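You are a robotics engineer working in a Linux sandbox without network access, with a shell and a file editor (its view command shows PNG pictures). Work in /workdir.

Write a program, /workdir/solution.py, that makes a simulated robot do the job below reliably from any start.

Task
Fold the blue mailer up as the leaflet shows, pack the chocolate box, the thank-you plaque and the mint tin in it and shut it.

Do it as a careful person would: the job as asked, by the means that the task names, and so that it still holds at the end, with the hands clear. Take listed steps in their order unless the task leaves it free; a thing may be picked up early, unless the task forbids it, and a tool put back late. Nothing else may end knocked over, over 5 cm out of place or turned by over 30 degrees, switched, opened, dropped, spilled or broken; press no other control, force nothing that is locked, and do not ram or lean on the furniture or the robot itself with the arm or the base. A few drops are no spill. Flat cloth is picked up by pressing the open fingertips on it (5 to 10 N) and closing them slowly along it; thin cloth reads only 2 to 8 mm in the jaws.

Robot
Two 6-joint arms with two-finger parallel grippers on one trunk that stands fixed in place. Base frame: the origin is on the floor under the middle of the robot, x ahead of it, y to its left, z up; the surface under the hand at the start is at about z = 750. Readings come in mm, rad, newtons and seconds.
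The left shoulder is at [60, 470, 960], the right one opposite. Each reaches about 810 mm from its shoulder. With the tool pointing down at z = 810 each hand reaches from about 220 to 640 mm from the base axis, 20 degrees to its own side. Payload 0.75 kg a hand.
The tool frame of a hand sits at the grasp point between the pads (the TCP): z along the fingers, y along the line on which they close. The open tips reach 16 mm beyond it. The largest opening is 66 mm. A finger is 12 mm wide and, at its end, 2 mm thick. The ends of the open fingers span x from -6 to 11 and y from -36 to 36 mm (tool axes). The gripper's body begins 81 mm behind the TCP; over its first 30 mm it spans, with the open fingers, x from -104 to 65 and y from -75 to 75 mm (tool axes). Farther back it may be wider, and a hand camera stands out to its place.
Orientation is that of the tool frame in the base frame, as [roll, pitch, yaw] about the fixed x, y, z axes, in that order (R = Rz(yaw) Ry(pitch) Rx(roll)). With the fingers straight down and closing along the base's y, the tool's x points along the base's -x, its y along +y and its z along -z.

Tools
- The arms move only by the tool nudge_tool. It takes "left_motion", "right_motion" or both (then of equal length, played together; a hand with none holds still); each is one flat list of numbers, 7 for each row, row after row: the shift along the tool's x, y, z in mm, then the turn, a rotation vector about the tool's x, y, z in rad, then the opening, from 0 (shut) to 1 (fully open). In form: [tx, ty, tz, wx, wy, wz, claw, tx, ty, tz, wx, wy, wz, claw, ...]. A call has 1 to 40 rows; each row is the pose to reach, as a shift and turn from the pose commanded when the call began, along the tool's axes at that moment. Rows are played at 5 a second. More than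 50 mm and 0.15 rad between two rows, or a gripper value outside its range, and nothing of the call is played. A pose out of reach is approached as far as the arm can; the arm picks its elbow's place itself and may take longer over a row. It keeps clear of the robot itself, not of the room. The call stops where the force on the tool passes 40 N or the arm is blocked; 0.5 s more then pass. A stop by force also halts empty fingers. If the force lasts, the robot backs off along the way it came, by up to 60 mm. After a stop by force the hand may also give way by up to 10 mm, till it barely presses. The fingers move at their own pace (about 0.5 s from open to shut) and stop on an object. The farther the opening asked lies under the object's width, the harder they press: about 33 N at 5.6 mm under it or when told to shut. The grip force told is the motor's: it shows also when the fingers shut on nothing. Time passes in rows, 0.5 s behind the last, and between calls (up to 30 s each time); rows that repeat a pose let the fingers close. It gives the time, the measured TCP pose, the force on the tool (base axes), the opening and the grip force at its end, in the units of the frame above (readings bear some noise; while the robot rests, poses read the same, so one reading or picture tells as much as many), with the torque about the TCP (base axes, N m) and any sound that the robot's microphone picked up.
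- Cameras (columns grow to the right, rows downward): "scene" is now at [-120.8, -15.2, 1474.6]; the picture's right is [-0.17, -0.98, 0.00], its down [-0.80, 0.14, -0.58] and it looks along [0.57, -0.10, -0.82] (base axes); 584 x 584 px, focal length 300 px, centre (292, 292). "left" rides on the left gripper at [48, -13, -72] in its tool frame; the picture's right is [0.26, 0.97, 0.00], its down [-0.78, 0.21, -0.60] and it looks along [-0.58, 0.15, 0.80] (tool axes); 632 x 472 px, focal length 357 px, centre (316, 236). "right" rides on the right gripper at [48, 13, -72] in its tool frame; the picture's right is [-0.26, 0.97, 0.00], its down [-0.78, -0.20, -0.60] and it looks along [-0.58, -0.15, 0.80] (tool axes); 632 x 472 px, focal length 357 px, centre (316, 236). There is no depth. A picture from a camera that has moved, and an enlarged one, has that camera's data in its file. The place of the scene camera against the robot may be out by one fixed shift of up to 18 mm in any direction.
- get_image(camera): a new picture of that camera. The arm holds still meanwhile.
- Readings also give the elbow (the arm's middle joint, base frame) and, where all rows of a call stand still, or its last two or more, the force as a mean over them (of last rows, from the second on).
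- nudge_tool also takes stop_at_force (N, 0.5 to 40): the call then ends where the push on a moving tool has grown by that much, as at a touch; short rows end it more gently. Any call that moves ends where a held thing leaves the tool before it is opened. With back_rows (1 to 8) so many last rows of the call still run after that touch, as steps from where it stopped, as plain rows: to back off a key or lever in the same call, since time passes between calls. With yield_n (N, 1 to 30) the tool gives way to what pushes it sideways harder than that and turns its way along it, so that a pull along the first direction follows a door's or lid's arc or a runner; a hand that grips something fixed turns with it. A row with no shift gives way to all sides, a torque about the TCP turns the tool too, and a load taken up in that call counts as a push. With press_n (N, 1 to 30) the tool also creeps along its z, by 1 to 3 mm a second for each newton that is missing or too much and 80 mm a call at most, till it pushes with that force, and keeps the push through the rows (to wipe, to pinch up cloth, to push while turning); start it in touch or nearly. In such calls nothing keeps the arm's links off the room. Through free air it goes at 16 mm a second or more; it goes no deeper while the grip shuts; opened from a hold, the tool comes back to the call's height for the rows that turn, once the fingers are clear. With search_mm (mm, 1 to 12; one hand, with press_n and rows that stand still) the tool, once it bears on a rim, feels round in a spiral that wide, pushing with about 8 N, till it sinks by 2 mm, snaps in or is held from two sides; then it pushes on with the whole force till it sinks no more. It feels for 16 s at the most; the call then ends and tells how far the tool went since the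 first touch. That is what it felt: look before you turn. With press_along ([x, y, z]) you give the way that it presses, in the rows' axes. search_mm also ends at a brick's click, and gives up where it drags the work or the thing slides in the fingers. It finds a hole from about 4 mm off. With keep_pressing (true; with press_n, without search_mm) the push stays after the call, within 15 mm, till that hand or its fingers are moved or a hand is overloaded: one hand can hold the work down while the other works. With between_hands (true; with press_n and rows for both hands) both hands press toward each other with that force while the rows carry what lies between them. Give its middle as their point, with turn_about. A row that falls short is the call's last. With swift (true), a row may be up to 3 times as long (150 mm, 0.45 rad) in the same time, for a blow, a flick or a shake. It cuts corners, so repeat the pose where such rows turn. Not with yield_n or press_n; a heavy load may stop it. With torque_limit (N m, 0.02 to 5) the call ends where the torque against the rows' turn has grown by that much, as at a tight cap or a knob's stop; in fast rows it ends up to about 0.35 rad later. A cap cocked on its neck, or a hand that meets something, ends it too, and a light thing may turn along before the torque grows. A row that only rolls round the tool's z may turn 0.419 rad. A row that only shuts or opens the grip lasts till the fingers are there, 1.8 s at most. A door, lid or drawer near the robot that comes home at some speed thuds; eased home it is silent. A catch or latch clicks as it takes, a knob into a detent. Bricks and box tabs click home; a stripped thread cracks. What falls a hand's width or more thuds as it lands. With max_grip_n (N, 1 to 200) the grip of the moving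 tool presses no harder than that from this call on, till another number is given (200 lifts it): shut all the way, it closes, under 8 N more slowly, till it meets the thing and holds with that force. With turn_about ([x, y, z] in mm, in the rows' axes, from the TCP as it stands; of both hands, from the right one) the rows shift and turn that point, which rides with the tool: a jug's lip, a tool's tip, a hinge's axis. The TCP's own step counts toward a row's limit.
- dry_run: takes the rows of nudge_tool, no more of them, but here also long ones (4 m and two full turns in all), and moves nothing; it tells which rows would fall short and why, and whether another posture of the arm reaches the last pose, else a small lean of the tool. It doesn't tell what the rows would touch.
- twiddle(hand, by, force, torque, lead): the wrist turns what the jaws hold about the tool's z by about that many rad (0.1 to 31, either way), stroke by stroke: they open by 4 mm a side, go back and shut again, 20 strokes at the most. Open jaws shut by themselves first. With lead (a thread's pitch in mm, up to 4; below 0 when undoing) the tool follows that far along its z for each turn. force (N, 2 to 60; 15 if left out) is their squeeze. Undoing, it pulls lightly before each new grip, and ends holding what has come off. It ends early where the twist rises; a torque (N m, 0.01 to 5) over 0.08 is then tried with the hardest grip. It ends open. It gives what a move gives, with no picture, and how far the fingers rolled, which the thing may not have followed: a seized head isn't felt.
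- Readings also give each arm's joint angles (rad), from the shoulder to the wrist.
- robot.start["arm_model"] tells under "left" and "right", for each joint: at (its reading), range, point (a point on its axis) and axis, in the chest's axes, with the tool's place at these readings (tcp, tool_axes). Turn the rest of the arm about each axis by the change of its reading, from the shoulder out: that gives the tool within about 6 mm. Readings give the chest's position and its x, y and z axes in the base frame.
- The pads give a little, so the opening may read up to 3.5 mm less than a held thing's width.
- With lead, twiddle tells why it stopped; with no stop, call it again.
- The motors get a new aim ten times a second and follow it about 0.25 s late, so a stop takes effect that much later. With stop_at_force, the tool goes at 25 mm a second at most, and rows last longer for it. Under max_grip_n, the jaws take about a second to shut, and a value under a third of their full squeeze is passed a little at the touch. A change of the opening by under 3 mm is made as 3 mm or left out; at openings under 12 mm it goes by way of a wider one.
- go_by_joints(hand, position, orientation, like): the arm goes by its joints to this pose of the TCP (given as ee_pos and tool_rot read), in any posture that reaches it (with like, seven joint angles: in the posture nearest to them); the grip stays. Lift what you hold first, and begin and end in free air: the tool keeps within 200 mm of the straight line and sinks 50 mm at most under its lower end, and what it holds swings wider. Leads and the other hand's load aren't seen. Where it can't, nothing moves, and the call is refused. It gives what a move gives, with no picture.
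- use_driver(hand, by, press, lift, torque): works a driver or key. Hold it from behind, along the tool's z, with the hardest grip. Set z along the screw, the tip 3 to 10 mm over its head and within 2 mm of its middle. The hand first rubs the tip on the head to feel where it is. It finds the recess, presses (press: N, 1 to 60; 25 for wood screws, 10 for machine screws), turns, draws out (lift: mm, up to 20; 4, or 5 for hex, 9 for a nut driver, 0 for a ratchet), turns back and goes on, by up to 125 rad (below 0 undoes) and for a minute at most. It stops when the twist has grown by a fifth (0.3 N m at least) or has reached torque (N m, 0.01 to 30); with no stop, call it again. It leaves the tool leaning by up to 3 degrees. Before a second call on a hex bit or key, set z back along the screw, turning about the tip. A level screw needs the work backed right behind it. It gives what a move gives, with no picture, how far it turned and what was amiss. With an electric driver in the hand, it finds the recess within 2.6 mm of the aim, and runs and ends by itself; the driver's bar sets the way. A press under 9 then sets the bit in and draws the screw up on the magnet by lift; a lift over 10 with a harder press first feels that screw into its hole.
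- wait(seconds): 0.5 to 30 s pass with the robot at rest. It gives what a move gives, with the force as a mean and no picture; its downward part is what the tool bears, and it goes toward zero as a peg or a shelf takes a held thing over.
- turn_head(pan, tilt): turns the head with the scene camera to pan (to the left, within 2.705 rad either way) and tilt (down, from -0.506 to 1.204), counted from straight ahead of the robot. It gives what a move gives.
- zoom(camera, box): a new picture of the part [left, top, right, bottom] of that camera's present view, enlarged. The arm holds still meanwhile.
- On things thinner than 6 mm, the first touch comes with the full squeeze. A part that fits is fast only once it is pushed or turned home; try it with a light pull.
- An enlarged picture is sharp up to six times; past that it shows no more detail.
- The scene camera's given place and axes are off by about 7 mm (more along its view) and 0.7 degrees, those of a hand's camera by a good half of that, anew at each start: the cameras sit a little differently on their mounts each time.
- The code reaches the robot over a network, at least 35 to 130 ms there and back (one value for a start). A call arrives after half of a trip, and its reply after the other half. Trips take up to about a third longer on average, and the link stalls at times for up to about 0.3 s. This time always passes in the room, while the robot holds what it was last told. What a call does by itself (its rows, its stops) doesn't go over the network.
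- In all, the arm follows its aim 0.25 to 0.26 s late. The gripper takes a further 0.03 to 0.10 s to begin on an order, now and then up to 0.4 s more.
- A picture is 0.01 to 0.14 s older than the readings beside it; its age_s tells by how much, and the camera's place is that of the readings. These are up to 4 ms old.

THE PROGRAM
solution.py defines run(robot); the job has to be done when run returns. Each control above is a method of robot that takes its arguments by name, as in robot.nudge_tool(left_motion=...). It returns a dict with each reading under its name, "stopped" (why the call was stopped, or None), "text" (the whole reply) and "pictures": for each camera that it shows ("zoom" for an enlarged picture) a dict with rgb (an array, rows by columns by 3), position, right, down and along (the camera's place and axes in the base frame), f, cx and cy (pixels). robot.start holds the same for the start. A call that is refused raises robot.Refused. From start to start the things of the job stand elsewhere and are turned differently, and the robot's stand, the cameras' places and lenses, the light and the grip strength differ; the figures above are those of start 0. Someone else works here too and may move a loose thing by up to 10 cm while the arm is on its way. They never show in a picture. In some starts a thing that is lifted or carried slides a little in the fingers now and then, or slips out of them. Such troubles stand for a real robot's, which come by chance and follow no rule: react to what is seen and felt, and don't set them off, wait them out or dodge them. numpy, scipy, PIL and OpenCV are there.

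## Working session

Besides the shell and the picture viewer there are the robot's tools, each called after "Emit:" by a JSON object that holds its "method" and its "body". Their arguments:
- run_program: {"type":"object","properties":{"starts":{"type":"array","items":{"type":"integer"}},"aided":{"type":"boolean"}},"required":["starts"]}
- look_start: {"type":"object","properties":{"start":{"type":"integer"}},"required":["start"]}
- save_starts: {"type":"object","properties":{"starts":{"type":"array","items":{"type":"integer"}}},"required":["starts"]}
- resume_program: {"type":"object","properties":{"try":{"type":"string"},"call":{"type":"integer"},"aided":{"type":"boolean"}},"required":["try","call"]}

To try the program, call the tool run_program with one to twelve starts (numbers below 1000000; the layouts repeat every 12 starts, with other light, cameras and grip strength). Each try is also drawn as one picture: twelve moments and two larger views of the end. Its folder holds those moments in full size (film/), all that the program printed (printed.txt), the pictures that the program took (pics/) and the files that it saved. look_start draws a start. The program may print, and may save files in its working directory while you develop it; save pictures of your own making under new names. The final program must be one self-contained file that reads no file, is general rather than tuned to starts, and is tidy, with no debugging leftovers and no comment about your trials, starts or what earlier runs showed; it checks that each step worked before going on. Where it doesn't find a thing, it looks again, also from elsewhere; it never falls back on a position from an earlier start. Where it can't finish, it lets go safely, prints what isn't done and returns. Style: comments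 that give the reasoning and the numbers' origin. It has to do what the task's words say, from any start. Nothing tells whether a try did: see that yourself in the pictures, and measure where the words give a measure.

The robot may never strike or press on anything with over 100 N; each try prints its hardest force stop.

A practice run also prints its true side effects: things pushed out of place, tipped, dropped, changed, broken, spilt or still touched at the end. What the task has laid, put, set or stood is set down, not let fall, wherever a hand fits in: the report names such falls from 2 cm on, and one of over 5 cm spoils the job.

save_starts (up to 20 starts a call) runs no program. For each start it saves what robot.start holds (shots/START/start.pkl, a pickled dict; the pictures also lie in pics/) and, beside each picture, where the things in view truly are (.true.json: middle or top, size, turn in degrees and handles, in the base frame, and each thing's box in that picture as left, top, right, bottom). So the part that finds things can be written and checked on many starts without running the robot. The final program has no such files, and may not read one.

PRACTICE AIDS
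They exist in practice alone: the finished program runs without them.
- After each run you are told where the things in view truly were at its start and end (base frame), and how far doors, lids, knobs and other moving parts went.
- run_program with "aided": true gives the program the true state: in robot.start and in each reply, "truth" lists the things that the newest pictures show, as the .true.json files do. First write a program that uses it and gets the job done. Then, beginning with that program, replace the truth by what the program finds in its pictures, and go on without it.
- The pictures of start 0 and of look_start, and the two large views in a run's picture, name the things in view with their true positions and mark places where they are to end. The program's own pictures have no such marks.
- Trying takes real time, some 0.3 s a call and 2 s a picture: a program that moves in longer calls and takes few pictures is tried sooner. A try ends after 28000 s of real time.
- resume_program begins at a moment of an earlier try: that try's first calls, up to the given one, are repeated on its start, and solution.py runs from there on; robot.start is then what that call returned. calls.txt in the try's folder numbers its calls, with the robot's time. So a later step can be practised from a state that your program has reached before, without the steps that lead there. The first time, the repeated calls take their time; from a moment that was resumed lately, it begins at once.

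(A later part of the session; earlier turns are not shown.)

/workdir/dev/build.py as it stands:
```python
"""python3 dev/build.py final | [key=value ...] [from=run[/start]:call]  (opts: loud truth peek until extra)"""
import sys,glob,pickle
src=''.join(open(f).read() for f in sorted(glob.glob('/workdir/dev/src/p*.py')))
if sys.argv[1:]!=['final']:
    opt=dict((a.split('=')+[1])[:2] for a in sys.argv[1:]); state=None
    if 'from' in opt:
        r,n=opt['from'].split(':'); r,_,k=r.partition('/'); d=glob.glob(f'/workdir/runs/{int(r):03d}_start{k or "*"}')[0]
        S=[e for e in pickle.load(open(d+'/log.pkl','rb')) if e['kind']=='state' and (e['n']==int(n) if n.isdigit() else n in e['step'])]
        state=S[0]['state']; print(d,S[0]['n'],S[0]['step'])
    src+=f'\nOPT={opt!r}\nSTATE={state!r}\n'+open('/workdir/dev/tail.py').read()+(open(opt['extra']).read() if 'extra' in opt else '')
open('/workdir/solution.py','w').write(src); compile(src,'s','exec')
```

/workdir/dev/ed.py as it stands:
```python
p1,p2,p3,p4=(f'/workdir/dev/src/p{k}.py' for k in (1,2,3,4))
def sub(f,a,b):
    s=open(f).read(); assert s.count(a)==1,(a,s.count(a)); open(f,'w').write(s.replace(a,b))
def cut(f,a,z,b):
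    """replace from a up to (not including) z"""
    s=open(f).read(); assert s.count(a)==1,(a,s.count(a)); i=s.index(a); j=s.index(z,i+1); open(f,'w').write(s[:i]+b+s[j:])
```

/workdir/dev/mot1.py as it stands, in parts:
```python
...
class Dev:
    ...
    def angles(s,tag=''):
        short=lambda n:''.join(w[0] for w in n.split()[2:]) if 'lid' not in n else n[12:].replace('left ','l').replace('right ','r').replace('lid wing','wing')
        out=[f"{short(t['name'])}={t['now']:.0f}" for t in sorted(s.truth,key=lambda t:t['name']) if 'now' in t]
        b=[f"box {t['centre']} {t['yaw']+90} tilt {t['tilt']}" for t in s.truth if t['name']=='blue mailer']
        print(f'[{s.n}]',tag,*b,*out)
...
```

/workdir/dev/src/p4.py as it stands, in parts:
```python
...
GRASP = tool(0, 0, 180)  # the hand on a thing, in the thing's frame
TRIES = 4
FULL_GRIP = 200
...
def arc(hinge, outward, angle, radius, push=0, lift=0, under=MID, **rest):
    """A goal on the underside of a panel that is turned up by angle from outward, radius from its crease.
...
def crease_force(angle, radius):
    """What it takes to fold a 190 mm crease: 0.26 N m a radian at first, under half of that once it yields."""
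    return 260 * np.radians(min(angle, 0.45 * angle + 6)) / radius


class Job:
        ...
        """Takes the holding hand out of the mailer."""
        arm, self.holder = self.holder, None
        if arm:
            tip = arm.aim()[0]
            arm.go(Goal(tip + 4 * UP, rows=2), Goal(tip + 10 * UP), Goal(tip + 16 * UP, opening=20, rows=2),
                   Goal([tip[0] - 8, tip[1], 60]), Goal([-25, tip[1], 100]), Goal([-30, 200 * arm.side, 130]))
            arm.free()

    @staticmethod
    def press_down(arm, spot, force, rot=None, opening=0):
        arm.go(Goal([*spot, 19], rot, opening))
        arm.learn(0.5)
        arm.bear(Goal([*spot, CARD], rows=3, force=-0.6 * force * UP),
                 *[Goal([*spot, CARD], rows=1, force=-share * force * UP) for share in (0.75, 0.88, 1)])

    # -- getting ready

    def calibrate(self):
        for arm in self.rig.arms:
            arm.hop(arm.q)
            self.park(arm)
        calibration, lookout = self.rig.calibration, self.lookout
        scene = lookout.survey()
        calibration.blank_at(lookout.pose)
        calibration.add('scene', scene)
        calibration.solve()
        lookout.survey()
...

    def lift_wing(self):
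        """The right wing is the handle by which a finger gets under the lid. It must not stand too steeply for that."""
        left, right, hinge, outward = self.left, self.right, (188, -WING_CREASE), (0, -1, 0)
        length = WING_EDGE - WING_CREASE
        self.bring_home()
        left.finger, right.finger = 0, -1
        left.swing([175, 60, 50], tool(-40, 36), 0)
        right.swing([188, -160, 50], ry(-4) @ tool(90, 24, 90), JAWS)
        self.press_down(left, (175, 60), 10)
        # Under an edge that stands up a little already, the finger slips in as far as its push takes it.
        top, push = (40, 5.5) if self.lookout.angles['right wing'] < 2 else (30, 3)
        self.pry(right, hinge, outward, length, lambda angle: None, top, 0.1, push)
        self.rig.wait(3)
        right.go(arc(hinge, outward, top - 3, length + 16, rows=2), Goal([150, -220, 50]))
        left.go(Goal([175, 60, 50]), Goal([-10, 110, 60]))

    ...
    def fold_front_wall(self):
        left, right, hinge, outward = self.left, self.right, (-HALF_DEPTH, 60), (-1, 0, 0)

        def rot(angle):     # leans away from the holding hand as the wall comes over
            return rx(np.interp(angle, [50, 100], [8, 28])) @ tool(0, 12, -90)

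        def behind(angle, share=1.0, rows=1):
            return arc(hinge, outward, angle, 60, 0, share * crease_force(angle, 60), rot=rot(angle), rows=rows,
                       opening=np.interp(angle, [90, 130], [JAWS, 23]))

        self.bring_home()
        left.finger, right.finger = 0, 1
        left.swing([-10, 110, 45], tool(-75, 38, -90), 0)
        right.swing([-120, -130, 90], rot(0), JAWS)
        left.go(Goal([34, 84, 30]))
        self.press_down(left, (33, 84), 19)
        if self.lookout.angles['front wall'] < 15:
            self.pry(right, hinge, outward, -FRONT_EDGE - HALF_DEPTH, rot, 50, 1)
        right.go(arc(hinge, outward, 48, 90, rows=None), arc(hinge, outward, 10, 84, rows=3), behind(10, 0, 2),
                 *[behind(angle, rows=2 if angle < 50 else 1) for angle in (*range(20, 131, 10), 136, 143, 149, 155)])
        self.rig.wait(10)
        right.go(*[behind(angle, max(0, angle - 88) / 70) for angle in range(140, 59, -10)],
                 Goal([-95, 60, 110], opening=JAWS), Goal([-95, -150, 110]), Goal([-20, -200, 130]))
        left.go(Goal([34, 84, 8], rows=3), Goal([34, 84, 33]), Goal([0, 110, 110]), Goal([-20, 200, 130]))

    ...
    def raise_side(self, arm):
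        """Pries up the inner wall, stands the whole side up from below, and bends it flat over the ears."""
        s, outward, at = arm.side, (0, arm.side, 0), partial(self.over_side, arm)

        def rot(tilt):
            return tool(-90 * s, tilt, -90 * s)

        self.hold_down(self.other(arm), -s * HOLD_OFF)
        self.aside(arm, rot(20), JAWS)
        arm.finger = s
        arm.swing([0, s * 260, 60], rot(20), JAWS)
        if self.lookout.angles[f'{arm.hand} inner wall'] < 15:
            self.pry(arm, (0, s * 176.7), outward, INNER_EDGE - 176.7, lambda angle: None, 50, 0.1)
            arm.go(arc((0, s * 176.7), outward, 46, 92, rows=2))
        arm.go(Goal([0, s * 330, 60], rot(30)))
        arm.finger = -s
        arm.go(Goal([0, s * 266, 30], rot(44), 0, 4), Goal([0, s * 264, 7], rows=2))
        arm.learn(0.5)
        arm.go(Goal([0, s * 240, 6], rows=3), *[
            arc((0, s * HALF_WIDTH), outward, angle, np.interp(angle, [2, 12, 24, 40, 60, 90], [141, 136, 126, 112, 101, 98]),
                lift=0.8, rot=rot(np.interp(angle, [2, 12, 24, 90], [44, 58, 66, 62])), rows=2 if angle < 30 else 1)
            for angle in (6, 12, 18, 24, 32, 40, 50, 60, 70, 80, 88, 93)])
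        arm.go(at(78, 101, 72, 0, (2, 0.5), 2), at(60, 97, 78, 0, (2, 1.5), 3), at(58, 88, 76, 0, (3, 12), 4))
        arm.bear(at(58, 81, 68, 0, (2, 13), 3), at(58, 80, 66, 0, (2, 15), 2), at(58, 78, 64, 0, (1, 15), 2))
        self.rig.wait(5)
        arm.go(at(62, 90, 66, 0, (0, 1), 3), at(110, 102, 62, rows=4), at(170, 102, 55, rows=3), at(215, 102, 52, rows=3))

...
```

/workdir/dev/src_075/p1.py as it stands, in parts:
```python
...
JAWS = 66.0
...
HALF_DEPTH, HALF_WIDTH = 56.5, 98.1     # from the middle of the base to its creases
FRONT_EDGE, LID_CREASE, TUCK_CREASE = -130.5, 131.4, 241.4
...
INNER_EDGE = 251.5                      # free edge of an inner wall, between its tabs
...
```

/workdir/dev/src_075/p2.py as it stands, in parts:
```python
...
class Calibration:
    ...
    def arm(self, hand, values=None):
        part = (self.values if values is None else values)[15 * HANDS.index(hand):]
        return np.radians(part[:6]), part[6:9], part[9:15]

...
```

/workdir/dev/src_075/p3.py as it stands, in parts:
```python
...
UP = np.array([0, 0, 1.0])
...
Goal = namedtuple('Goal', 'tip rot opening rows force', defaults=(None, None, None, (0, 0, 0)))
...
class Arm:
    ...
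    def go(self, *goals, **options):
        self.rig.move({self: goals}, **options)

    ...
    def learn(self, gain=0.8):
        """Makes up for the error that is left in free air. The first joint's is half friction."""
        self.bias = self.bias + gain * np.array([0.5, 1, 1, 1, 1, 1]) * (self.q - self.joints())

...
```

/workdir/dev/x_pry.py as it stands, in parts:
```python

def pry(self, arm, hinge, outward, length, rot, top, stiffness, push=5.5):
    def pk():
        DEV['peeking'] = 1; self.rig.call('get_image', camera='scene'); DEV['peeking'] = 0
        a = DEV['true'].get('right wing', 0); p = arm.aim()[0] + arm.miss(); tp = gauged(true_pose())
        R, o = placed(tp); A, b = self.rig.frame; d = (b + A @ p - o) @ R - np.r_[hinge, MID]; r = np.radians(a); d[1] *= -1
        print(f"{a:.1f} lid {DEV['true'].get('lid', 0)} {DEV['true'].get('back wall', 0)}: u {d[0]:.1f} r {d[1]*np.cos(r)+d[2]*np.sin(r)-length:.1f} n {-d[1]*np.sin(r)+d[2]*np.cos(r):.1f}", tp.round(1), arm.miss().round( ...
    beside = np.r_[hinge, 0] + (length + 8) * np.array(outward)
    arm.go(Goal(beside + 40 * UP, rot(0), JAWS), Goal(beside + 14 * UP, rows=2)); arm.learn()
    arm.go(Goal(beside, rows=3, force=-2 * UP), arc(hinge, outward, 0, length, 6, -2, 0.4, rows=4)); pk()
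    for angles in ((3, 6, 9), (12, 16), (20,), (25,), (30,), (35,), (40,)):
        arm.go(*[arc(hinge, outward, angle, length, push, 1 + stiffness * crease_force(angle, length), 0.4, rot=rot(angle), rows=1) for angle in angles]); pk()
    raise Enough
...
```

```bash
cd /workdir && cat > /tmp/e.py <<'E'
exec(open('/workdir/dev/ed.py').read())
cut(p4,"    def pry(self,","    def lift_wing(self):",'''    @staticmethod
    def pry(arm, hinge, outward, length, top, push, lift=lambda angle: 1, rot=lambda angle: None):
        """Lifts a panel that lies flat to the angle top: a fingertip pushes on its cut edge and takes it up by friction."""
        beside = np.r_[hinge, 0] + (length + 8) * np.array(outward)
        arm.go(Goal(beside + 40 * UP, rot(0), JAWS), Goal(beside + 14 * UP, rows=2))
        arm.learn()
        arm.go(Goal(beside, rows=3, force=-2 * UP), arc(hinge, outward, 0, length, push + 0.5, -2, 0.4, rows=4))
        arm.go(*[arc(hinge, outward, angle, length, push, lift(angle), 0.4, rot=rot(angle), rows=3)
                 for angle in (3, 6, 9, 12, 16, *range(20, top + 1, 5))])

''')
sub(p4,"top, push = (40, 5.5) if self.lookout.angles['right wing'] < 2 else (30, 3)","top, push = (40, 5.5) if self.lookout.angles['right wing'] < 2 else (30, 4)")
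sub(p4,"self.pry(right, hinge, outward, length, lambda angle: None, top, 0.1, push)","self.pry(right, hinge, outward, length, top, push)")
sub(p4,"self.pry(right, hinge, outward, -FRONT_EDGE - HALF_DEPTH, rot, 50, 1)","self.pry(right, hinge, outward, length, 50, 5.5, lambda angle: 1 + crease_force(angle, length), rot)")
sub(p4,'''        left, right, hinge, outward = self.left, self.right, (-HALF_DEPTH, 60), (-1, 0, 0)
''','''        left, right, hinge, outward = self.left, self.right, (-HALF_DEPTH, 60), (-1, 0, 0)
        length = -FRONT_EDGE - HALF_DEPTH
''')
sub(p4,"            self.pry(arm, (0, s * 176.7), outward, INNER_EDGE - 176.7, lambda angle: None, 50, 0.1)","            self.pry(arm, (0, s * 176.7), outward, INNER_EDGE - 176.7, 50, 3.5)     # more would buckle the side")
sub(p4,"TRIES = 4","TRIES = 5")
E
python3 /tmp/e.py; python3 dev/dry2.py 2>&1 | tail -12 | cut -c1-100; python3 dev/build.py
```

```text
0 [13.8  0.   8.9] undone [] 379 calls 3703.0 rows 127 pics
1 [ 6.9 12.   8.9] undone [] 380 calls 3689.0 rows 127 pics
2 [-6.9 12.   8.9] undone [] 380 calls 3655.0 rows 127 pics
3 [-7.8  0.   8.9] undone [] 379 calls 3703.0 rows 127 pics
4 [ -6.9 -12.    8.9] undone [] 378 calls 3683.0 rows 127 pics
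5 [  6.9 -12.    8.9] undone [] 380 calls 3662.0 rows 127 pics
6 [12.   6.9 -3.9] undone [] 380 calls 3676.0 rows 127 pics
7 [ 0.  13.8 -3.9] undone [] 379 calls 3680.0 rows 127 pics
8 [-7.8  6.9 -3.9] undone [] 379 calls 3679.0 rows 127 pics
9 [-7.8 -6.9 -3.9] undone [] 380 calls 3656.0 rows 127 pics
10 [ -0.  -13.8  -3.9] undone [] 380 calls 3679.0 rows 127 pics
11 [12.  -6.9 -3.9] undone [] 379 calls 3659.0 rows 127 pics
```

Emit:
{"method": "run_program", "body": {"starts": [22,23,28,30,32,27], "aided": true}}

```text
start 22: the program ran to its end; ended at 1248 s after 573 calls; force stops 0; side effects: none; picture: runs/081_start22/film.png
truly, at the start (base frame, mm): blue mailer middle [316.0, -68.0, 751.0], turned -125.0 degrees; chocolate box middle [389.0, 362.0, 758.0], turned -84.0 degrees; blue mailer inside top [319.0, -70.0, 753.0], turned -125.0 degrees; thank-you plaque middle [295.0, -390.0, 758.0], turned -99.0 degrees; mint tin middle [435.0, -371.0, 758.0], turned -60.0 degrees; blue mailer left front ear middle [309.0, 84.0, 751.0], turned to -0.0 degrees (shut 90.0, open 0.0); blue mailer left outer wall middle [394.0, 43.0, 751.0], turned to -0.0 degrees (shut 90.0, open 0.0); blue mailer right lid wing middle [402.0, -269.0, 751.0], turned to 0.0 degrees (shut 90.0, open 0.0); blue mailer left wall top middle [417.0, 77.0, 751.0], turned to 0.0 degrees (shut 90.0, open 0.0); blue mailer left inner wall middle [440.0, 110.0, 751.0], turned to 0.0 degrees (shut 90.0, open 0.0); blue mailer tuck flap middle [541.0, -226.0, 751.0], turned to -0.0 degrees (shut 90.0, open 0.0); blue mailer front wall middle [239.0, -14.0, 751.0], turned to -0.0 degrees (shut 90.0, open 0.0); blue mailer left back ear middle [461.0, -23.0, 751.0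], turned to 0.0 degrees (shut 90.0, open 0.0); blue mailer lid middle [468.0, -175.0, 751.0], turned to -0.0 degrees (shut 90.0, open 0.0); blue mailer right back ear middle [322.0, -220.0, 751.0], turned to 0.0 degrees (shut 90.0, open 0.0); blue mailer back wall middle [393.0, -122.0, 751.0], turned to -0.0 degrees (shut 90.0, open 0.0)
truly, at the end (base frame, mm): blue mailer middle [398.0, 1.0, 751.0], turned -82.0 degrees; blue mailer left wall top middle [385.0, 95.0, 827.0], turned to 89.1 degrees (shut 90.0, open 0.0); blue mailer right wall top middle [411.0, -93.0, 827.0], turned to 88.0 degrees (shut 90.0, open 0.0); blue mailer left outer wall middle [385.0, 98.0, 789.0], turned to 89.6 degrees (shut 90.0, open 0.0); blue mailer right front ear middle [379.0, -98.0, 788.0], turned to 89.5 degrees (shut 90.0, open 0.0); blue mailer left front ear middle [354.0, 91.0, 788.0], turned to 89.5 degrees (shut 90.0, open 0.0); blue mailer left inner wall middle [385.0, 91.0, 790.0], turned to 90.3 degrees (shut 90.0, open 0.0); blue mailer right outer wall middle [411.0, -97.0, 789.0], turned to 89.6 degrees (shut 90.0, open 0.0); blue mailer left lid wing middle [389.0, 83.0, 797.0], turned to 98.7 degrees (shut 90.0, open 0.0); blue mailer right inner wall middle [410.0, -90.0, 790.0], turned to 91.5 degrees (shut 90.0, open 0.0); blue mailer right lid wing middle [411.0, -81.0, 797.0], turned to 98.7 degrees (shut 90.0, open 0.0); mailer leaflet middle [699.0, 343.0, 883.0], turned -86.0 degrees
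truly, parts that move: blue mailer left front ear turns from 90 (shut) to 0 (open) degrees: -0 at the start, -58.4 to 172 on the way, 89.5 at the end; blue mailer left outer wall turns from 90 (shut) to 0 (open) degrees: -0 at the start, -0 to 90.3 on the way, 89.6 at the end; blue mailer right lid wing turns from 90 (shut) to 0 (open) degrees: 0 at the start, -0.7 to 172 on the way, 98.7 at the end; blue mailer left wall top turns from 90 (shut) to 0 (open) degrees: 0 at the start, -1.7 to 99.4 on the way, 89.1 at the end; blue mailer left inner wall turns from 90 (shut) to 0 (open) degrees: 0 at the start, -0.1 to 106.9 on the way, 90.3 at the end; blue mailer tuck flap turns from 90 (shut) to 0 (open) degrees: -0 at the start, -0 to 109.3 on the way, 88.3 at the end; blue mailer front wall turns from 90 (shut) to 0 (open) degrees: -0 at the start, -0 to 155.2 on the way, 89.3 at the end; blue mailer left back ear turns from 90 (shut) to 0 (open) degrees: 0 at the start, -78.9 to 172 on the way, 89.5 at the end
move the thank-you plaque out of the way: the thank-you plaque is not in the fingers
573 DONE

start 23: the program ran to its end; ended at 1251 s after 582 calls; force stops 1, the hardest at 40 N; side effects: none; picture: runs/081_start23/film.png
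truly, at the start (base frame, mm): blue mailer middle [323.0, 10.0, 751.0], turned -72.0 degrees; chocolate box middle [328.0, 343.0, 758.0], turned -95.0 degrees; blue mailer inside top [327.0, 11.0, 753.0], turned -72.0 degrees; thank-you plaque middle [315.0, -350.0, 758.0], turned -72.0 degrees; mint tin middle [415.0, -395.0, 758.0], turned -93.0 degrees; blue mailer back wall middle [413.0, 39.0, 751.0], turned to -0.0 degrees (shut 90.0, open 0.0); blue mailer left back ear middle [374.0, 153.0, 751.0], turned to 0.0 degrees (shut 90.0, open 0.0); blue mailer left outer wall middle [281.0, 139.0, 751.0], turned to -0.0 degrees (shut 90.0, open 0.0); blue mailer left wall top middle [268.0, 178.0, 751.0], turned to 0.0 degrees (shut 90.0, open 0.0); blue mailer front wall middle [234.0, -19.0, 751.0], turned to -0.0 degrees (shut 90.0, open 0.0); blue mailer left front ear middle [198.0, 96.0, 751.0], turned to -0.0 degrees (shut 90.0, open 0.0); blue mailer lid middle [500.0, 68.0, 751.0], turned to -0.0 degrees (shut 90.0, open 0.0); blue mailer left lid wing middle [464.0, 177.0, 751.0], turned to 0.0 degrees (shut 90.0, open 0.0); blue mailer right back ear middle [448.0, -76.0, 751.0], turned to 0.0 degrees (shut 90.0, open 0.0); blue mailer left inner wall middle [256.0, 216.0, 751.0], turned to 0.0 degrees (shut 90.0, open 0.0); blue mailer right outer wall middle [365.0, -119.0, 751.0], turned to -0.0 degrees (shut 90.0, open 0.0)
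truly, at the end (base frame, mm): blue mailer middle [397.0, 7.0, 751.0], turned -82.0 degrees; blue mailer left wall top middle [383.0, 101.0, 827.0], turned to 89.6 degrees (shut 90.0, open 0.0); blue mailer left outer wall middle [383.0, 105.0, 789.0], turned to 89.6 degrees (shut 90.0, open 0.0); blue mailer right wall top middle [410.0, -87.0, 827.0], turned to 87.9 degrees (shut 90.0, open 0.0); blue mailer left front ear middle [352.0, 97.0, 788.0], turned to 89.5 degrees (shut 90.0, open 0.0); blue mailer left inner wall middle [384.0, 98.0, 790.0], turned to 89.8 degrees (shut 90.0, open 0.0); mailer leaflet middle [677.0, 370.0, 883.0], turned -80.0 degrees; blue mailer left lid wing middle [387.0, 89.0, 797.0], turned to 98.8 degrees (shut 90.0, open 0.0); blue mailer right front ear middle [379.0, -92.0, 788.0], turned to 89.5 degrees (shut 90.0, open 0.0); blue mailer right outer wall middle [411.0, -90.0, 789.0], turned to 89.6 degrees (shut 90.0, open 0.0); blue mailer right inner wall middle [410.0, -83.0, 790.0], turned to 91.6 degrees (shut 90.0, open 0.0); blue mailer right lid wing middle [410.0, -74.0, 797.0], turned to 99.0 degrees (shut 90.0, open 0.0)
truly, parts that move: blue mailer back wall turns from 90 (shut) to 0 (open) degrees: -0 at the start, -0.1 to 162.1 on the way, 91 at the end; blue mailer left back ear turns from 90 (shut) to 0 (open) degrees: 0 at the start, -78.9 to 172 on the way, 89.5 at the end; blue mailer left outer wall turns from 90 (shut) to 0 (open) degrees: -0 at the start, -0 to 90.3 on the way, 89.6 at the end; blue mailer left wall top turns from 90 (shut) to 0 (open) degrees: 0 at the start, 0 to 99.4 on the way, 89.6 at the end; blue mailer front wall turns from 90 (shut) to 0 (open) degrees: -0 at the start, -0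 to 153.4 on the way, 89.3 at the end; blue mailer left front ear turns from 90 (shut) to 0 (open) degrees: -0 at the start, -52.5 to 172 on the way, 89.5 at the end; blue mailer lid turns from 90 (shut) to 0 (open) degrees: -0 at the start, -78.9 to 91.4 on the way, 91.4 at the end; blue mailer left lid wing turns from 90 (shut) to 0 (open) degrees: 0 at the start, 0 to 172 on the way, 98.8 at the end
stand up the back wall: stopped in row 3 (left hand): the force on the tool passed its limit at 40 N (the readings are from after the stop); the commanded pose is now the measured one
582 DONE

start 28: the program ran to its end; ended at 1164 s after 531 calls; force stops 0; side effects: none; picture: runs/081_start28/film.png
truly, at the start (base frame, mm): blue mailer middle [285.0, -3.0, 751.0], turned -96.0 degrees; chocolate box middle [355.0, 380.0, 758.0], turned -74.0 degrees; blue mailer inside top [289.0, -4.0, 753.0], turned -96.0 degrees; thank-you plaque middle [409.0, -255.0, 758.0], turned -53.0 degrees; mint tin middle [530.0, -236.0, 758.0], turned -52.0 degrees; blue mailer right wall top middle [266.0, -179.0, 751.0], turned to 0.0 degrees (shut 90.0, open 0.0); blue mailer right outer wall middle [271.0, -139.0, 751.0], turned to -0.0 degrees (shut 90.0, open 0.0); blue mailer right back ear middle [364.0, -133.0, 751.0], turned to 0.0 degrees (shut 90.0, open 0.0); blue mailer right inner wall middle [262.0, -219.0, 751.0], turned to 0.0 degrees (shut 90.0, open 0.0); blue mailer left outer wall middle [299.0, 132.0, 751.0], turned to -0.0 degrees (shut 90.0, open 0.0); blue mailer left front ear middle [205.0, 126.0, 751.0], turned to -0.0 degrees (shut 90.0, open 0.0); blue mailer left wall top middle [303.0, 173.0, 751.0], turned to 0.0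 degrees (shut 90.0, open 0.0); blue mailer left inner wall middle [307.0, 213.0, 751.0], turned to 0.0 degrees (shut 90.0, open 0.0); blue mailer front wall middle [192.0, 6.0, 751.0], turned to -0.0 degrees (shut 90.0, open 0.0); blue mailer right lid wing middle [458.0, -137.0, 751.0], turned to 0.0 degrees (shut 90.0, open 0.0); blue mailer left back ear middle [389.0, 107.0, 751.0], turned to 0.0 degrees (shut 90.0, open 0.0)
truly, at the end (base frame, mm): blue mailer middle [391.0, 3.0, 751.0], turned -80.0 degrees; blue mailer left wall top middle [375.0, 97.0, 827.0], turned to 89.8 degrees (shut 90.0, open 0.0); blue mailer right wall top middle [407.0, -91.0, 827.0], turned to 87.1 degrees (shut 90.0, open 0.0); blue mailer left outer wall middle [375.0, 100.0, 789.0], turned to 89.6 degrees (shut 90.0, open 0.0); blue mailer left front ear middle [344.0, 92.0, 788.0], turned to 89.5 degrees (shut 90.0, open 0.0); blue mailer right front ear middle [376.0, -96.0, 788.0], turned to 89.5 degrees (shut 90.0, open 0.0); blue mailer left inner wall middle [376.0, 93.0, 790.0], turned to 89.7 degrees (shut 90.0, open 0.0); blue mailer left lid wing middle [379.0, 85.0, 797.0], turned to 98.6 degrees (shut 90.0, open 0.0); blue mailer right outer wall middle [407.0, -94.0, 789.0], turned to 89.6 degrees (shut 90.0, open 0.0); blue mailer right inner wall middle [406.0, -87.0, 790.0], turned to 92.3 degrees (shut 90.0, open 0.0); blue mailer right lid wing middle [407.0, -78.0, 797.0], turned to 98.7 degrees (shut 90.0, open 0.0); mailer leaflet middle [713.0, 364.0, 883.0], turned -89.0 degrees
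truly, parts that move: blue mailer right wall top turns from 90 (shut) to 0 (open) degrees: 0 at the start, 0 to 89.2 on the way, 87.1 at the end; blue mailer right outer wall turns from 90 (shut) to 0 (open) degrees: -0 at the start, -0 to 91.3 on the way, 89.6 at the end; blue mailer right back ear turns from 90 (shut) to 0 (open) degrees: 0 at the start, -50.2 to 172 on the way, 89.5 at the end; blue mailer right inner wall turns from 90 (shut) to 0 (open) degrees: 0 at the start, 0 to 109.8 on the way, 92.3 at the end; blue mailer left outer wall turns from 90 (shut) to 0 (open) degrees: -0 at the start, -0 to 90.3 on the way, 89.6 at the end; blue mailer left front ear turns from 90 (shut) to 0 (open) degrees: -0 at the start, -61.6 to 172 on the way, 89.5 at the end; blue mailer left wall top turns from 90 (shut) to 0 (open) degrees: 0 at the start, 0 to 99.3 on the way, 89.8 at the end; blue mailer left inner wall turns from 90 (shut) to 0 (open) degrees: 0 at the start, -0.1 to 110.3 on the way, 89.7 at the end
531 DONE

start 30: the program ran to its end; ended at 1168 s after 545 calls; force stops 0; side effects: none; picture: runs/081_start30/film.png
truly, at the start (base frame, mm): blue mailer middle [312.0, -76.0, 751.0], turned -124.0 degrees; chocolate box middle [328.0, 365.0, 758.0], turned -64.0 degrees; blue mailer inside top [315.0, -78.0, 753.0], turned -124.0 degrees; thank-you plaque middle [291.0, -387.0, 758.0], turned -89.0 degrees; mint tin middle [378.0, -366.0, 758.0], turned -100.0 degrees; blue mailer left front ear middle [303.0, 75.0, 751.0], turned to -0.0 degrees (shut 90.0, open 0.0); blue mailer left outer wall middle [389.0, 36.0, 751.0], turned to -0.0 degrees (shut 90.0, open 0.0); blue mailer left wall top middle [412.0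, 70.0, 751.0], turned to 0.0 degrees (shut 90.0, open 0.0); blue mailer left inner wall middle [434.0, 103.0, 751.0], turned to 0.0 degrees (shut 90.0, open 0.0); blue mailer front wall middle [234.0, -23.0, 751.0], turned to -0.0 degrees (shut 90.0, open 0.0); blue mailer left back ear middle [456.0, -29.0, 751.0], turned to 0.0 degrees (shut 90.0, open 0.0); blue mailer back wall middle [390.0, -129.0, 751.0], turned to -0.0 degrees (shut 90.0, open 0.0); blue mailer right lid wing middle [401.0, -276.0, 751.0], turned to 0.0 degrees (shut 90.0, open 0.0); blue mailer left lid wing middle [530.0, -86.0, 751.0], turned to 0.0 degrees (shut 90.0, open 0.0); blue mailer tuck flap middle [539.0, -231.0, 751.0], turned to -0.0 degrees (shut 90.0, open 0.0); blue mailer right back ear middle [321.0, -228.0, 751.0], turned to 0.0 degrees (shut 90.0, open 0.0)
truly, at the end (base frame, mm): blue mailer middle [390.0, 5.0, 751.0], turned -81.0 degrees; blue mailer left wall top middle [376.0, 99.0, 827.0], turned to 89.9 degrees (shut 90.0, open 0.0); blue mailer right wall top middle [405.0, -89.0, 827.0], turned to 87.9 degrees (shut 90.0, open 0.0); blue mailer left outer wall middle [375.0, 102.0, 789.0], turned to 89.6 degrees (shut 90.0, open 0.0); blue mailer left front ear middle [344.0, 94.0, 788.0], turned to 89.6 degrees (shut 90.0, open 0.0); blue mailer right front ear middle [374.0, -94.0, 788.0], turned to 89.5 degrees (shut 90.0, open 0.0); blue mailer left inner wall middle [376.0, 95.0, 790.0], turned to 89.6 degrees (shut 90.0, open 0.0); blue mailer left lid wing middle [380.0, 87.0, 797.0], turned to 98.8 degrees (shut 90.0, open 0.0); blue mailer right outer wall middle [406.0, -92.0, 789.0], turned to 89.6 degrees (shut 90.0, open 0.0); blue mailer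 right inner wall middle [405.0, -85.0, 790.0], turned to 91.5 degrees (shut 90.0, open 0.0); blue mailer right lid wing middle [405.0, -76.0, 797.0], turned to 98.7 degrees (shut 90.0, open 0.0)
truly, parts that move: blue mailer left front ear turns from 90 (shut) to 0 (open) degrees: -0 at the start, -61.1 to 172 on the way, 89.6 at the end; blue mailer left outer wall turns from 90 (shut) to 0 (open) degrees: -0 at the start, -0 to 90.4 on the way, 89.6 at the end; blue mailer left wall top turns from 90 (shut) to 0 (open) degrees: 0 at the start, 0 to 99.6 on the way, 89.9 at the end; blue mailer left inner wall turns from 90 (shut) to 0 (open) degrees: 0 at the start, -1.5 to 110.2 on the way, 89.6 at the end; blue mailer front wall turns from 90 (shut) to 0 (open) degrees: -0 at the start, -0 to 156 on the way, 89.3 at the end; blue mailer left back ear turns from 90 (shut) to 0 (open) degrees: 0 at the start, -68.5 to 172 on the way, 89.5 at the end; blue mailer back wall turns from 90 (shut) to 0 (open) degrees: -0 at the start, -0.1 to 158.3 on the way, 91 at the end; blue mailer right lid wing turns from 90 (shut) to 0 (open) degrees: 0 at the start, -5.2 to 172 on the way, 98.7 at the end
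move the thank-you plaque out of the way: the thank-you plaque is not in the fingers
545 DONE

start 32: the program ran to its end; ended at 941 s after 432 calls; force stops 1, the hardest at 40 N; side effects: none; picture: runs/081_start32/film.png
truly, at the start (base frame, mm): blue mailer middle [343.0, -31.0, 751.0], turned -57.0 degrees; chocolate box middle [323.0, 376.0, 758.0], turned -72.0 degrees; blue mailer inside top [346.0, -29.0, 753.0], turned -57.0 degrees; thank-you plaque middle [319.0, -282.0, 758.0], turned -71.0 degrees; mint tin middle [459.0, -374.0, 758.0], turned -100.0 degrees; blue mailer left back ear middle [356.0, 120.0, 751.0], turned to 0.0 degrees (shut 90.0, open 0.0); blue mailer back wall middle [422.0, 20.0, 751.0], turned to -0.0 degrees (shut 90.0, open 0.0); blue mailer left outer wall middle [269.0, 83.0, 751.0], turned to -0.0 degrees (shut 90.0, open 0.0); blue mailer left wall top middle [247.0, 118.0, 751.0], turned to 0.0 degrees (shut 90.0, open 0.0); blue mailer left lid wing middle [437.0, 166.0, 751.0], turned to 0.0 degrees (shut 90.0, open 0.0); blue mailer lid middle [500.0, 70.0, 751.0], turned to -0.0 degrees (shut 90.0, open 0.0); blue mailer left front ear middle [200.0, 20.0, 751.0], turned to -0.0 degrees (shut 90.0, open 0.0); blue mailer left inner wall middle [225.0, 151.0, 751.0], turned to 0.0 degrees (shut 90.0, open 0.0); blue mailer front wall middle [264.0, -82.0, 751.0], turned to -0.0 degrees (shut 90.0, open 0.0); blue mailer right back ear middle [486.0, -82.0, 751.0], turned to 0.0 degrees (shut 90.0, open 0.0); blue mailer right front ear middle [330.0, -182.0, 751.0], turned to -0.0 degrees (shut 90.0, open 0.0)
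truly, at the end (base frame, mm): blue mailer middle [398.0, -26.0, 751.0], turned -89.0 degrees; chocolate box middle [325.0, 480.0, 758.0], turned -90.0 degrees; blue mailer inside top [402.0, -26.0, 753.0], turned -89.0 degrees; thank-you plaque middle [315.0, -474.0, 758.0], turned -89.0 degrees; mint tin middle [456.0, -477.0, 758.0], turned -90.0 degrees; blue mailer left inner wall middle [395.0, 176.0, 791.0], turned to 10.5 degrees (shut 90.0, open 0.0); blue mailer right wall top middle [400.0, -122.0, 827.0], turned to 89.1 degrees (shut 90.0, open 0.0); blue mailer right lid wing middle [495.0, -139.0, 868.0], turned to 13.6 degrees (shut 90.0, open 0.0); blue mailer right front ear middle [369.0, -122.0, 787.0], turned to 89.5 degrees (shut 90.0, open 0.0); blue mailer left wall top middle [395.0, 149.0, 760.0], turned to 34.7 degrees (shut 90.0, open 0.0); blue mailer right outer wall middle [400.0, -125.0, 789.0], turned to 89.6 degrees (shut 90.0, open 0.0); blue mailer right inner wall middle [400.0, -118.0, 790.0], turned to 90.3 degrees (shut 90.0, open 0.0); blue mailer right back ear middle [433.0, -121.0, 789.0], turned to 89.5 degrees (shut 90.0, open 0.0); blue mailer left lid wing middle [495.0, 90.0, 863.0], turned to 0.2 degrees (shut 90.0, open 0.0); blue mailer left outer wall middle [396.0, 110.0, 755.0], turned to 5.1 degrees (shut 90.0, open 0.0); blue mailer left front ear middle [365.0, 74.0, 787.0], turned to 75.3 degrees (shut 90.0, open 0.0)
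truly, parts that move: blue mailer left back ear turns from 90 (shut) to 0 (open) degrees: 0 at the start, -78.9 to 172 on the way, 85.5 at the end; blue mailer back wall turns from 90 (shut) to 0 (open) degrees: -0 at the start, -0.1 to 162.1 on the way, 87.9 at the end; blue mailer left outer wall turns from 90 (shut) to 0 (open) degrees: -0 at the start, -0.7 to 11.4 on the way, 5.1 at the end; blue mailer left wall top turns from 90 (shut) to 0 (open) degrees: 0 at the start, 0 to 35.5 on the way, 34.7 at the end; blue mailer left lid wing turns from 90 (shut) to 0 (open) degrees: 0 at the start, 0 to 0.3 on the way, 0.2 at the end; blue mailer lid turns from 90 (shut) to 0 (open) degrees: -0 at the start, -73.9 to 3 on the way, -45.2 at the end; blue mailer left front ear turns from 90 (shut) to 0 (open) degrees: -0 at the start, -57.4 to 172 on the way, 75.3 at the end; blue mailer left inner wall turns from 90 (shut) to 0 (open) degrees: 0 at the start, -0.2 to 30.8 on the way, 10.5 at the end
raise the left side: stopped in row 6 (left hand): the force on the tool passed its limit at 40 N (the readings are from after the stop); the commanded pose is now the measured one
432 NOT DONE: raise the left side

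start 27: the program ran to its end; ended at 677 s after 264 calls; force stops 0; side effects: none; picture: runs/081_start27/film.png
truly, at the start (base frame, mm): blue mailer middle [313.0, -18.0, 751.0], turned -123.0 degrees; chocolate box middle [460.0, 370.0, 758.0], turned -89.0 degrees; blue mailer inside top [316.0, -20.0, 753.0], turned -123.0 degrees; thank-you plaque middle [322.0, -264.0, 758.0], turned -87.0 degrees; mint tin middle [516.0, -340.0, 758.0], turned -76.0 degrees; blue mailer left outer wall middle [387.0, 96.0, 751.0], turned to -0.0 degrees (shut 90.0, open 0.0); blue mailer left front ear middle [300.0, 133.0, 751.0], turned to -0.0 degrees (shut 90.0, open 0.0); blue mailer left wall top middle [409.0, 131.0, 751.0], turned to 0.0 degrees (shut 90.0, open 0.0); blue mailer left inner wall middle [431.0, 164.0, 751.0], turned to 0.0 degrees (shut 90.0, open 0.0); blue mailer left back ear middle [456.0, 33.0, 751.0], turned to 0.0 degrees (shut 90.0, open 0.0); blue mailer front wall middle [234.0, 33.0, 751.0], turned to -0.0 degrees (shut 90.0, open 0.0); blue mailer back wall middle [392.0, -69.0, 751.0], turned to -0.0 degrees (shut 90.0, open 0.0); blue mailer right lid wing middle [406.0, -215.0, 751.0], turned to 0.0 degrees (shut 90.0, open 0.0); blue mailer right back ear middle [325.0, -169.0, 751.0], turned to 0.0 degrees (shut 90.0, open 0.0); blue mailer left lid wing middle [531.0, -22.0, 751.0], turned to 0.0 degrees (shut 90.0, open 0.0); blue mailer right wall top middle [217.0, -166.0, 751.0], turned to 0.0 degrees (shut 90.0, open 0.0)
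truly, at the end (base frame, mm): blue mailer middle [313.0, -18.0, 751.0], turned -123.0 degrees; chocolate box middle [460.0, 370.0, 758.0], turned -89.0 degrees; blue mailer inside top [316.0, -20.0, 753.0], turned -123.0 degrees; thank-you plaque middle [322.0, -264.0, 758.0], turned -87.0 degrees; mint tin middle [516.0, -340.0, 758.0], turned -76.0 degrees; blue mailer right lid wing middle [406.0, -215.0, 751.0], turned to 0.0 degrees (shut 90.0, open 0.0); blue mailer right inner wall middle [195.0, -200.0, 751.0], turned to 0.0 degrees (shut 90.0, open 0.0); blue mailer right back ear middle [325.0, -169.0, 751.0], turned to 0.0 degrees (shut 90.0, open 0.0); blue mailer right wall top middle [217.0, -166.0, 751.0], turned to 0.0 degrees (shut 90.0, open 0.0); blue mailer left inner wall middle [431.0, 164.0, 751.0], turned to 0.0 degrees (shut 90.0, open 0.0); blue mailer right outer wall middle [239.0, -132.0, 751.0], turned to -0.0 degrees (shut 90.0, open 0.0); blue mailer left front ear middle [300.0, 133.0, 751.0], turned to -0.0 degrees (shut 90.0, open 0.0); blue mailer left wall top middle [409.0, 131.0, 751.0], turned to 0.0 degrees (shut 90.0, open 0.0); mailer leaflet middle [695.0, 345.0, 883.0], turned -79.0 degrees; blue mailer left outer wall middle [387.0, 96.0, 751.0], turned to -0.0 degrees (shut 90.0, open 0.0); blue mailer lid middle [469.0, -119.0, 751.0], turned to -0.0 degrees (shut 90.0, open 0.0)
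truly, parts that move: blue mailer left outer wall turns from 90 (shut) to 0 (open) degrees: -0 at the start, -0 to -0 on the way, -0 at the end; blue mailer left front ear turns from 90 (shut) to 0 (open) degrees: -0 at the start, -0 to -0 on the way, -0 at the end; blue mailer left wall top turns from 90 (shut) to 0 (open) degrees: 0 at the start, 0 to 0 on the way, 0 at the end; blue mailer left inner wall turns from 90 (shut) to 0 (open) degrees: 0 at the start, 0 to 0 on the way, 0 at the end; blue mailer left back ear turns from 90 (shut) to 0 (open) degrees: 0 at the start, 0 to 0 on the way, 0 at the end; blue mailer front wall turns from 90 (shut) to 0 (open) degrees: -0 at the start, -0 to -0 on the way, -0 at the end; blue mailer back wall turns from 90 (shut) to 0 (open) degrees: -0 at the start, -0 to -0 on the way, -0 at the end; blue mailer right lid wing turns from 90 (shut) to 0 (open) degrees: 0 at the start, 0 to 0 on the way, 0 at the end
calibrate: the pictures do not agree with each other
calibrate: the pictures do not agree with each other
calibrate: the pictures do not agree with each other
calibrate: the pictures do not agree with each other
calibrate: the pictures do not agree with each other
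264 NOT DONE: calibrate
```

```bash
cd /workdir && for k in 22 23 28 30 32; do echo == $k; grep -E "^[0-9]+ [A-Z]{3}" runs/081_start$k/dev.txt | sed 's/^[0-9]* //; s/ t=.*//' | uniq -c | awk '$1>1'; grep -h " cal " runs/081_start$k/dev.txt | tail -1 | cut -c1-70; done; grep " cal " runs/081_start27/dev.txt | cut -c1-170; grep -h " cal " runs/07[058]*/dev.txt | grep left | cut -c1-60; sed -n '/RAISE THE LEFT/,$p' runs/081_start32/dev.txt | cut -c1-140 | grep -v "err \[[^]]*\] $"
```

```text
== 22
      2 LIFT THE RIGHT WING
      2 ROLL IN THE RIGHT SIDE
      2 ROLL IN THE LEFT SIDE
57   cal {'scene': 0.99, 'left': 0.8, 'right': 0.7} [ 0.9  0.2 -0.4 -1
== 23
      2 LIFT THE RIGHT WING
      2 STAND UP THE BACK WALL
      2 ROLL IN THE RIGHT SIDE
56   cal {'scene': 0.96, 'left': 0.72, 'right': 0.78} [ 0.  -0.3  0.5 
== 28
56   cal {'scene': 0.92, 'left': 0.72, 'right': 0.71} [ 1.3 -0.2 -0.  
== 30
      2 MOVE THE THANK-YOU PLAQUE OUT OF THE WAY
57   cal {'scene': 0.99, 'left': 0.77, 'right': 0.73} [-0.5  0.3 -0.1 
== 32
      2 LIFT THE RIGHT WING
      5 RAISE THE LEFT SIDE
57   cal {'scene': 0.98, 'left': 0.73, 'right': 0.73} [ 0.9 -0.5  0.4 
7   cal {'scene': 0.96} [0. 0. 0. 0. 0. 0.] [0. 0. 0. 0. 0. 0.] [-12.2   5.8   0.2]
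56   cal {'scene': 0.95, 'left': 0.43, 'right': 0.68} [-1.7  0.5 -0.4  5.8  0.7  1. ] [-0.1  0.3 -0.4 -0.8  2.1 -2.8] [-2.7  1.5  0.1]
59   cal {'scene': 0.96} [0. 0. 0. 0. 0. 0.] [0. 0. 0. 0. 0. 0.] [-12.1   5.9   0.2]
108   cal {'scene': 0.95, 'left': 0.44, 'right': 0.68} [-1.7  0.6 -0.5  5.8  0.7  1.1] [-0.1  0.1 -0.3 -0.8  2.  -2.8] [-2.6  1.4  0.1]
111   cal {'scene': 0.96} [0. 0. 0. 0. 0. 0.] [0. 0. 0. 0. 0. 0.] [-12.    5.8   0.2]
160   cal {'scene': 0.96, 'left': 0.42, 'right': 0.68} [-1.7  0.6 -0.5  5.8  0.7  1. ] [-0.1  0.1 -0.3 -0.8  2.1 -2.7] [-2.6  1.2  0.1]
163   cal {'scene': 0.97} [0. 0. 0. 0. 0. 0.] [0. 0. 0. 0. 0. 0.] [-12.1   5.7   0.2]
212   cal {'scene': 0.96, 'left': 0.42, 'right': 0.68} [-1.7  0.5 -0.4  5.8  0.7  1. ] [-0.1  0.2 -0.4 -0.8  2.1 -2.7] [-2.5  1.6  0.1]
215   cal {'scene': 0.97} [0. 0. 0. 0. 0. 0.] [0. 0. 0. 0. 0. 0.] [-12.2   5.9   0.2]
264   cal {'scene': 0.96, 'left': 0.43, 'right': 0.68} [-1.7  0.6 -0.5  5.8  0.7  1. ] [-0.1  0.2 -0.3 -0.8  2.1 -2.8] [-2.5  1.6  0. ]
57   cal {'scene': 0.88, 'left': 0.74, 'right': 0.69} [ 0.  
56   cal {'scene': 0.98, 'left': 0.71, 'right': 0.7} [-0.1  
57   cal {'scene': 0.92, 'left': 0.73, 'right': 0.74} [ 1.3 
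57   cal {'scene': 0.98, 'left': 0.77, 'right': 0.73} [ 0.  
56   cal {'scene': 0.97, 'left': 0.71, 'right': 0.7} [-0.2  
57   cal {'scene': 0.92, 'left': 0.73, 'right': 0.74} [ 1.4 
57   cal {'scene': 0.97, 'left': 0.76, 'right': 0.72} [-0.6 
57   cal {'scene': 0.98, 'left': 0.74, 'right': 0.74} [ 0.6 
57   cal {'scene': 0.89, 'left': 0.71, 'right': 0.68} [ 0.2 
57   cal {'scene': 0.98, 'left': 0.8, 'right': 0.73} [-0.7 -
56   cal {'scene': 0.98, 'left': 0.71, 'right': 0.68} [-1.8 
57   cal {'scene': 0.98, 'left': 0.78, 'right': 0.72} [ 0.1 
57   cal {'scene': 0.99, 'left': 0.71, 'right': 0.67} [-1.3 
57   cal {'scene': 0.98, 'left': 0.73, 'right': 0.7} [-0.1  
321 RAISE THE LEFT SIDE t=680
344     stopped in row 6 (left hand): the force on the tool passed its limit a
344   TROUBLE stopped in row 6 (left hand): the force on the tool passed its limit at 40 N (the readings [('raise_side', 1487), ('go', 773)]
348   at [399.2 -22.4   1.2] err [-0.1 -0.3  0.1] lid=-42 low=-0/-0 lwt=5/6 liw=10/8 fw=88 bw=86 
348 RAISE THE LEFT SIDE t=745
377   at [399.3 -24.8   1.1] err [-0.3  0.1  0.4] lid=-43 low=3/3 lwt=44/34 liw=-1/10 fw=91/90 bw=86/88 
377 RAISE THE LEFT SIDE t=797
394   at [399.2 -24.7   1.1] err [-0.7  0.1 -0.2] lid=-43 low=5/5 lwt=43/34 liw=1/10 fw=91/90 bw=86/88 
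394 RAISE THE LEFT SIDE t=840
411   at [399.4 -24.7   1.1] err [-0.5 -0.  -0.1] lid=-43 low=5/5 lwt=43/34 liw=2/10 fw=91/90 bw=86/88 
411 RAISE THE LEFT SIDE t=883
428   at [399.4 -24.5   1.1] err [-0.4  0.1 -0.1] lid=-43 low=5/5 lwt=44/35 liw=1/10 fw=91/90 bw=86/88 
432 NOT DONE: raise the left side
```

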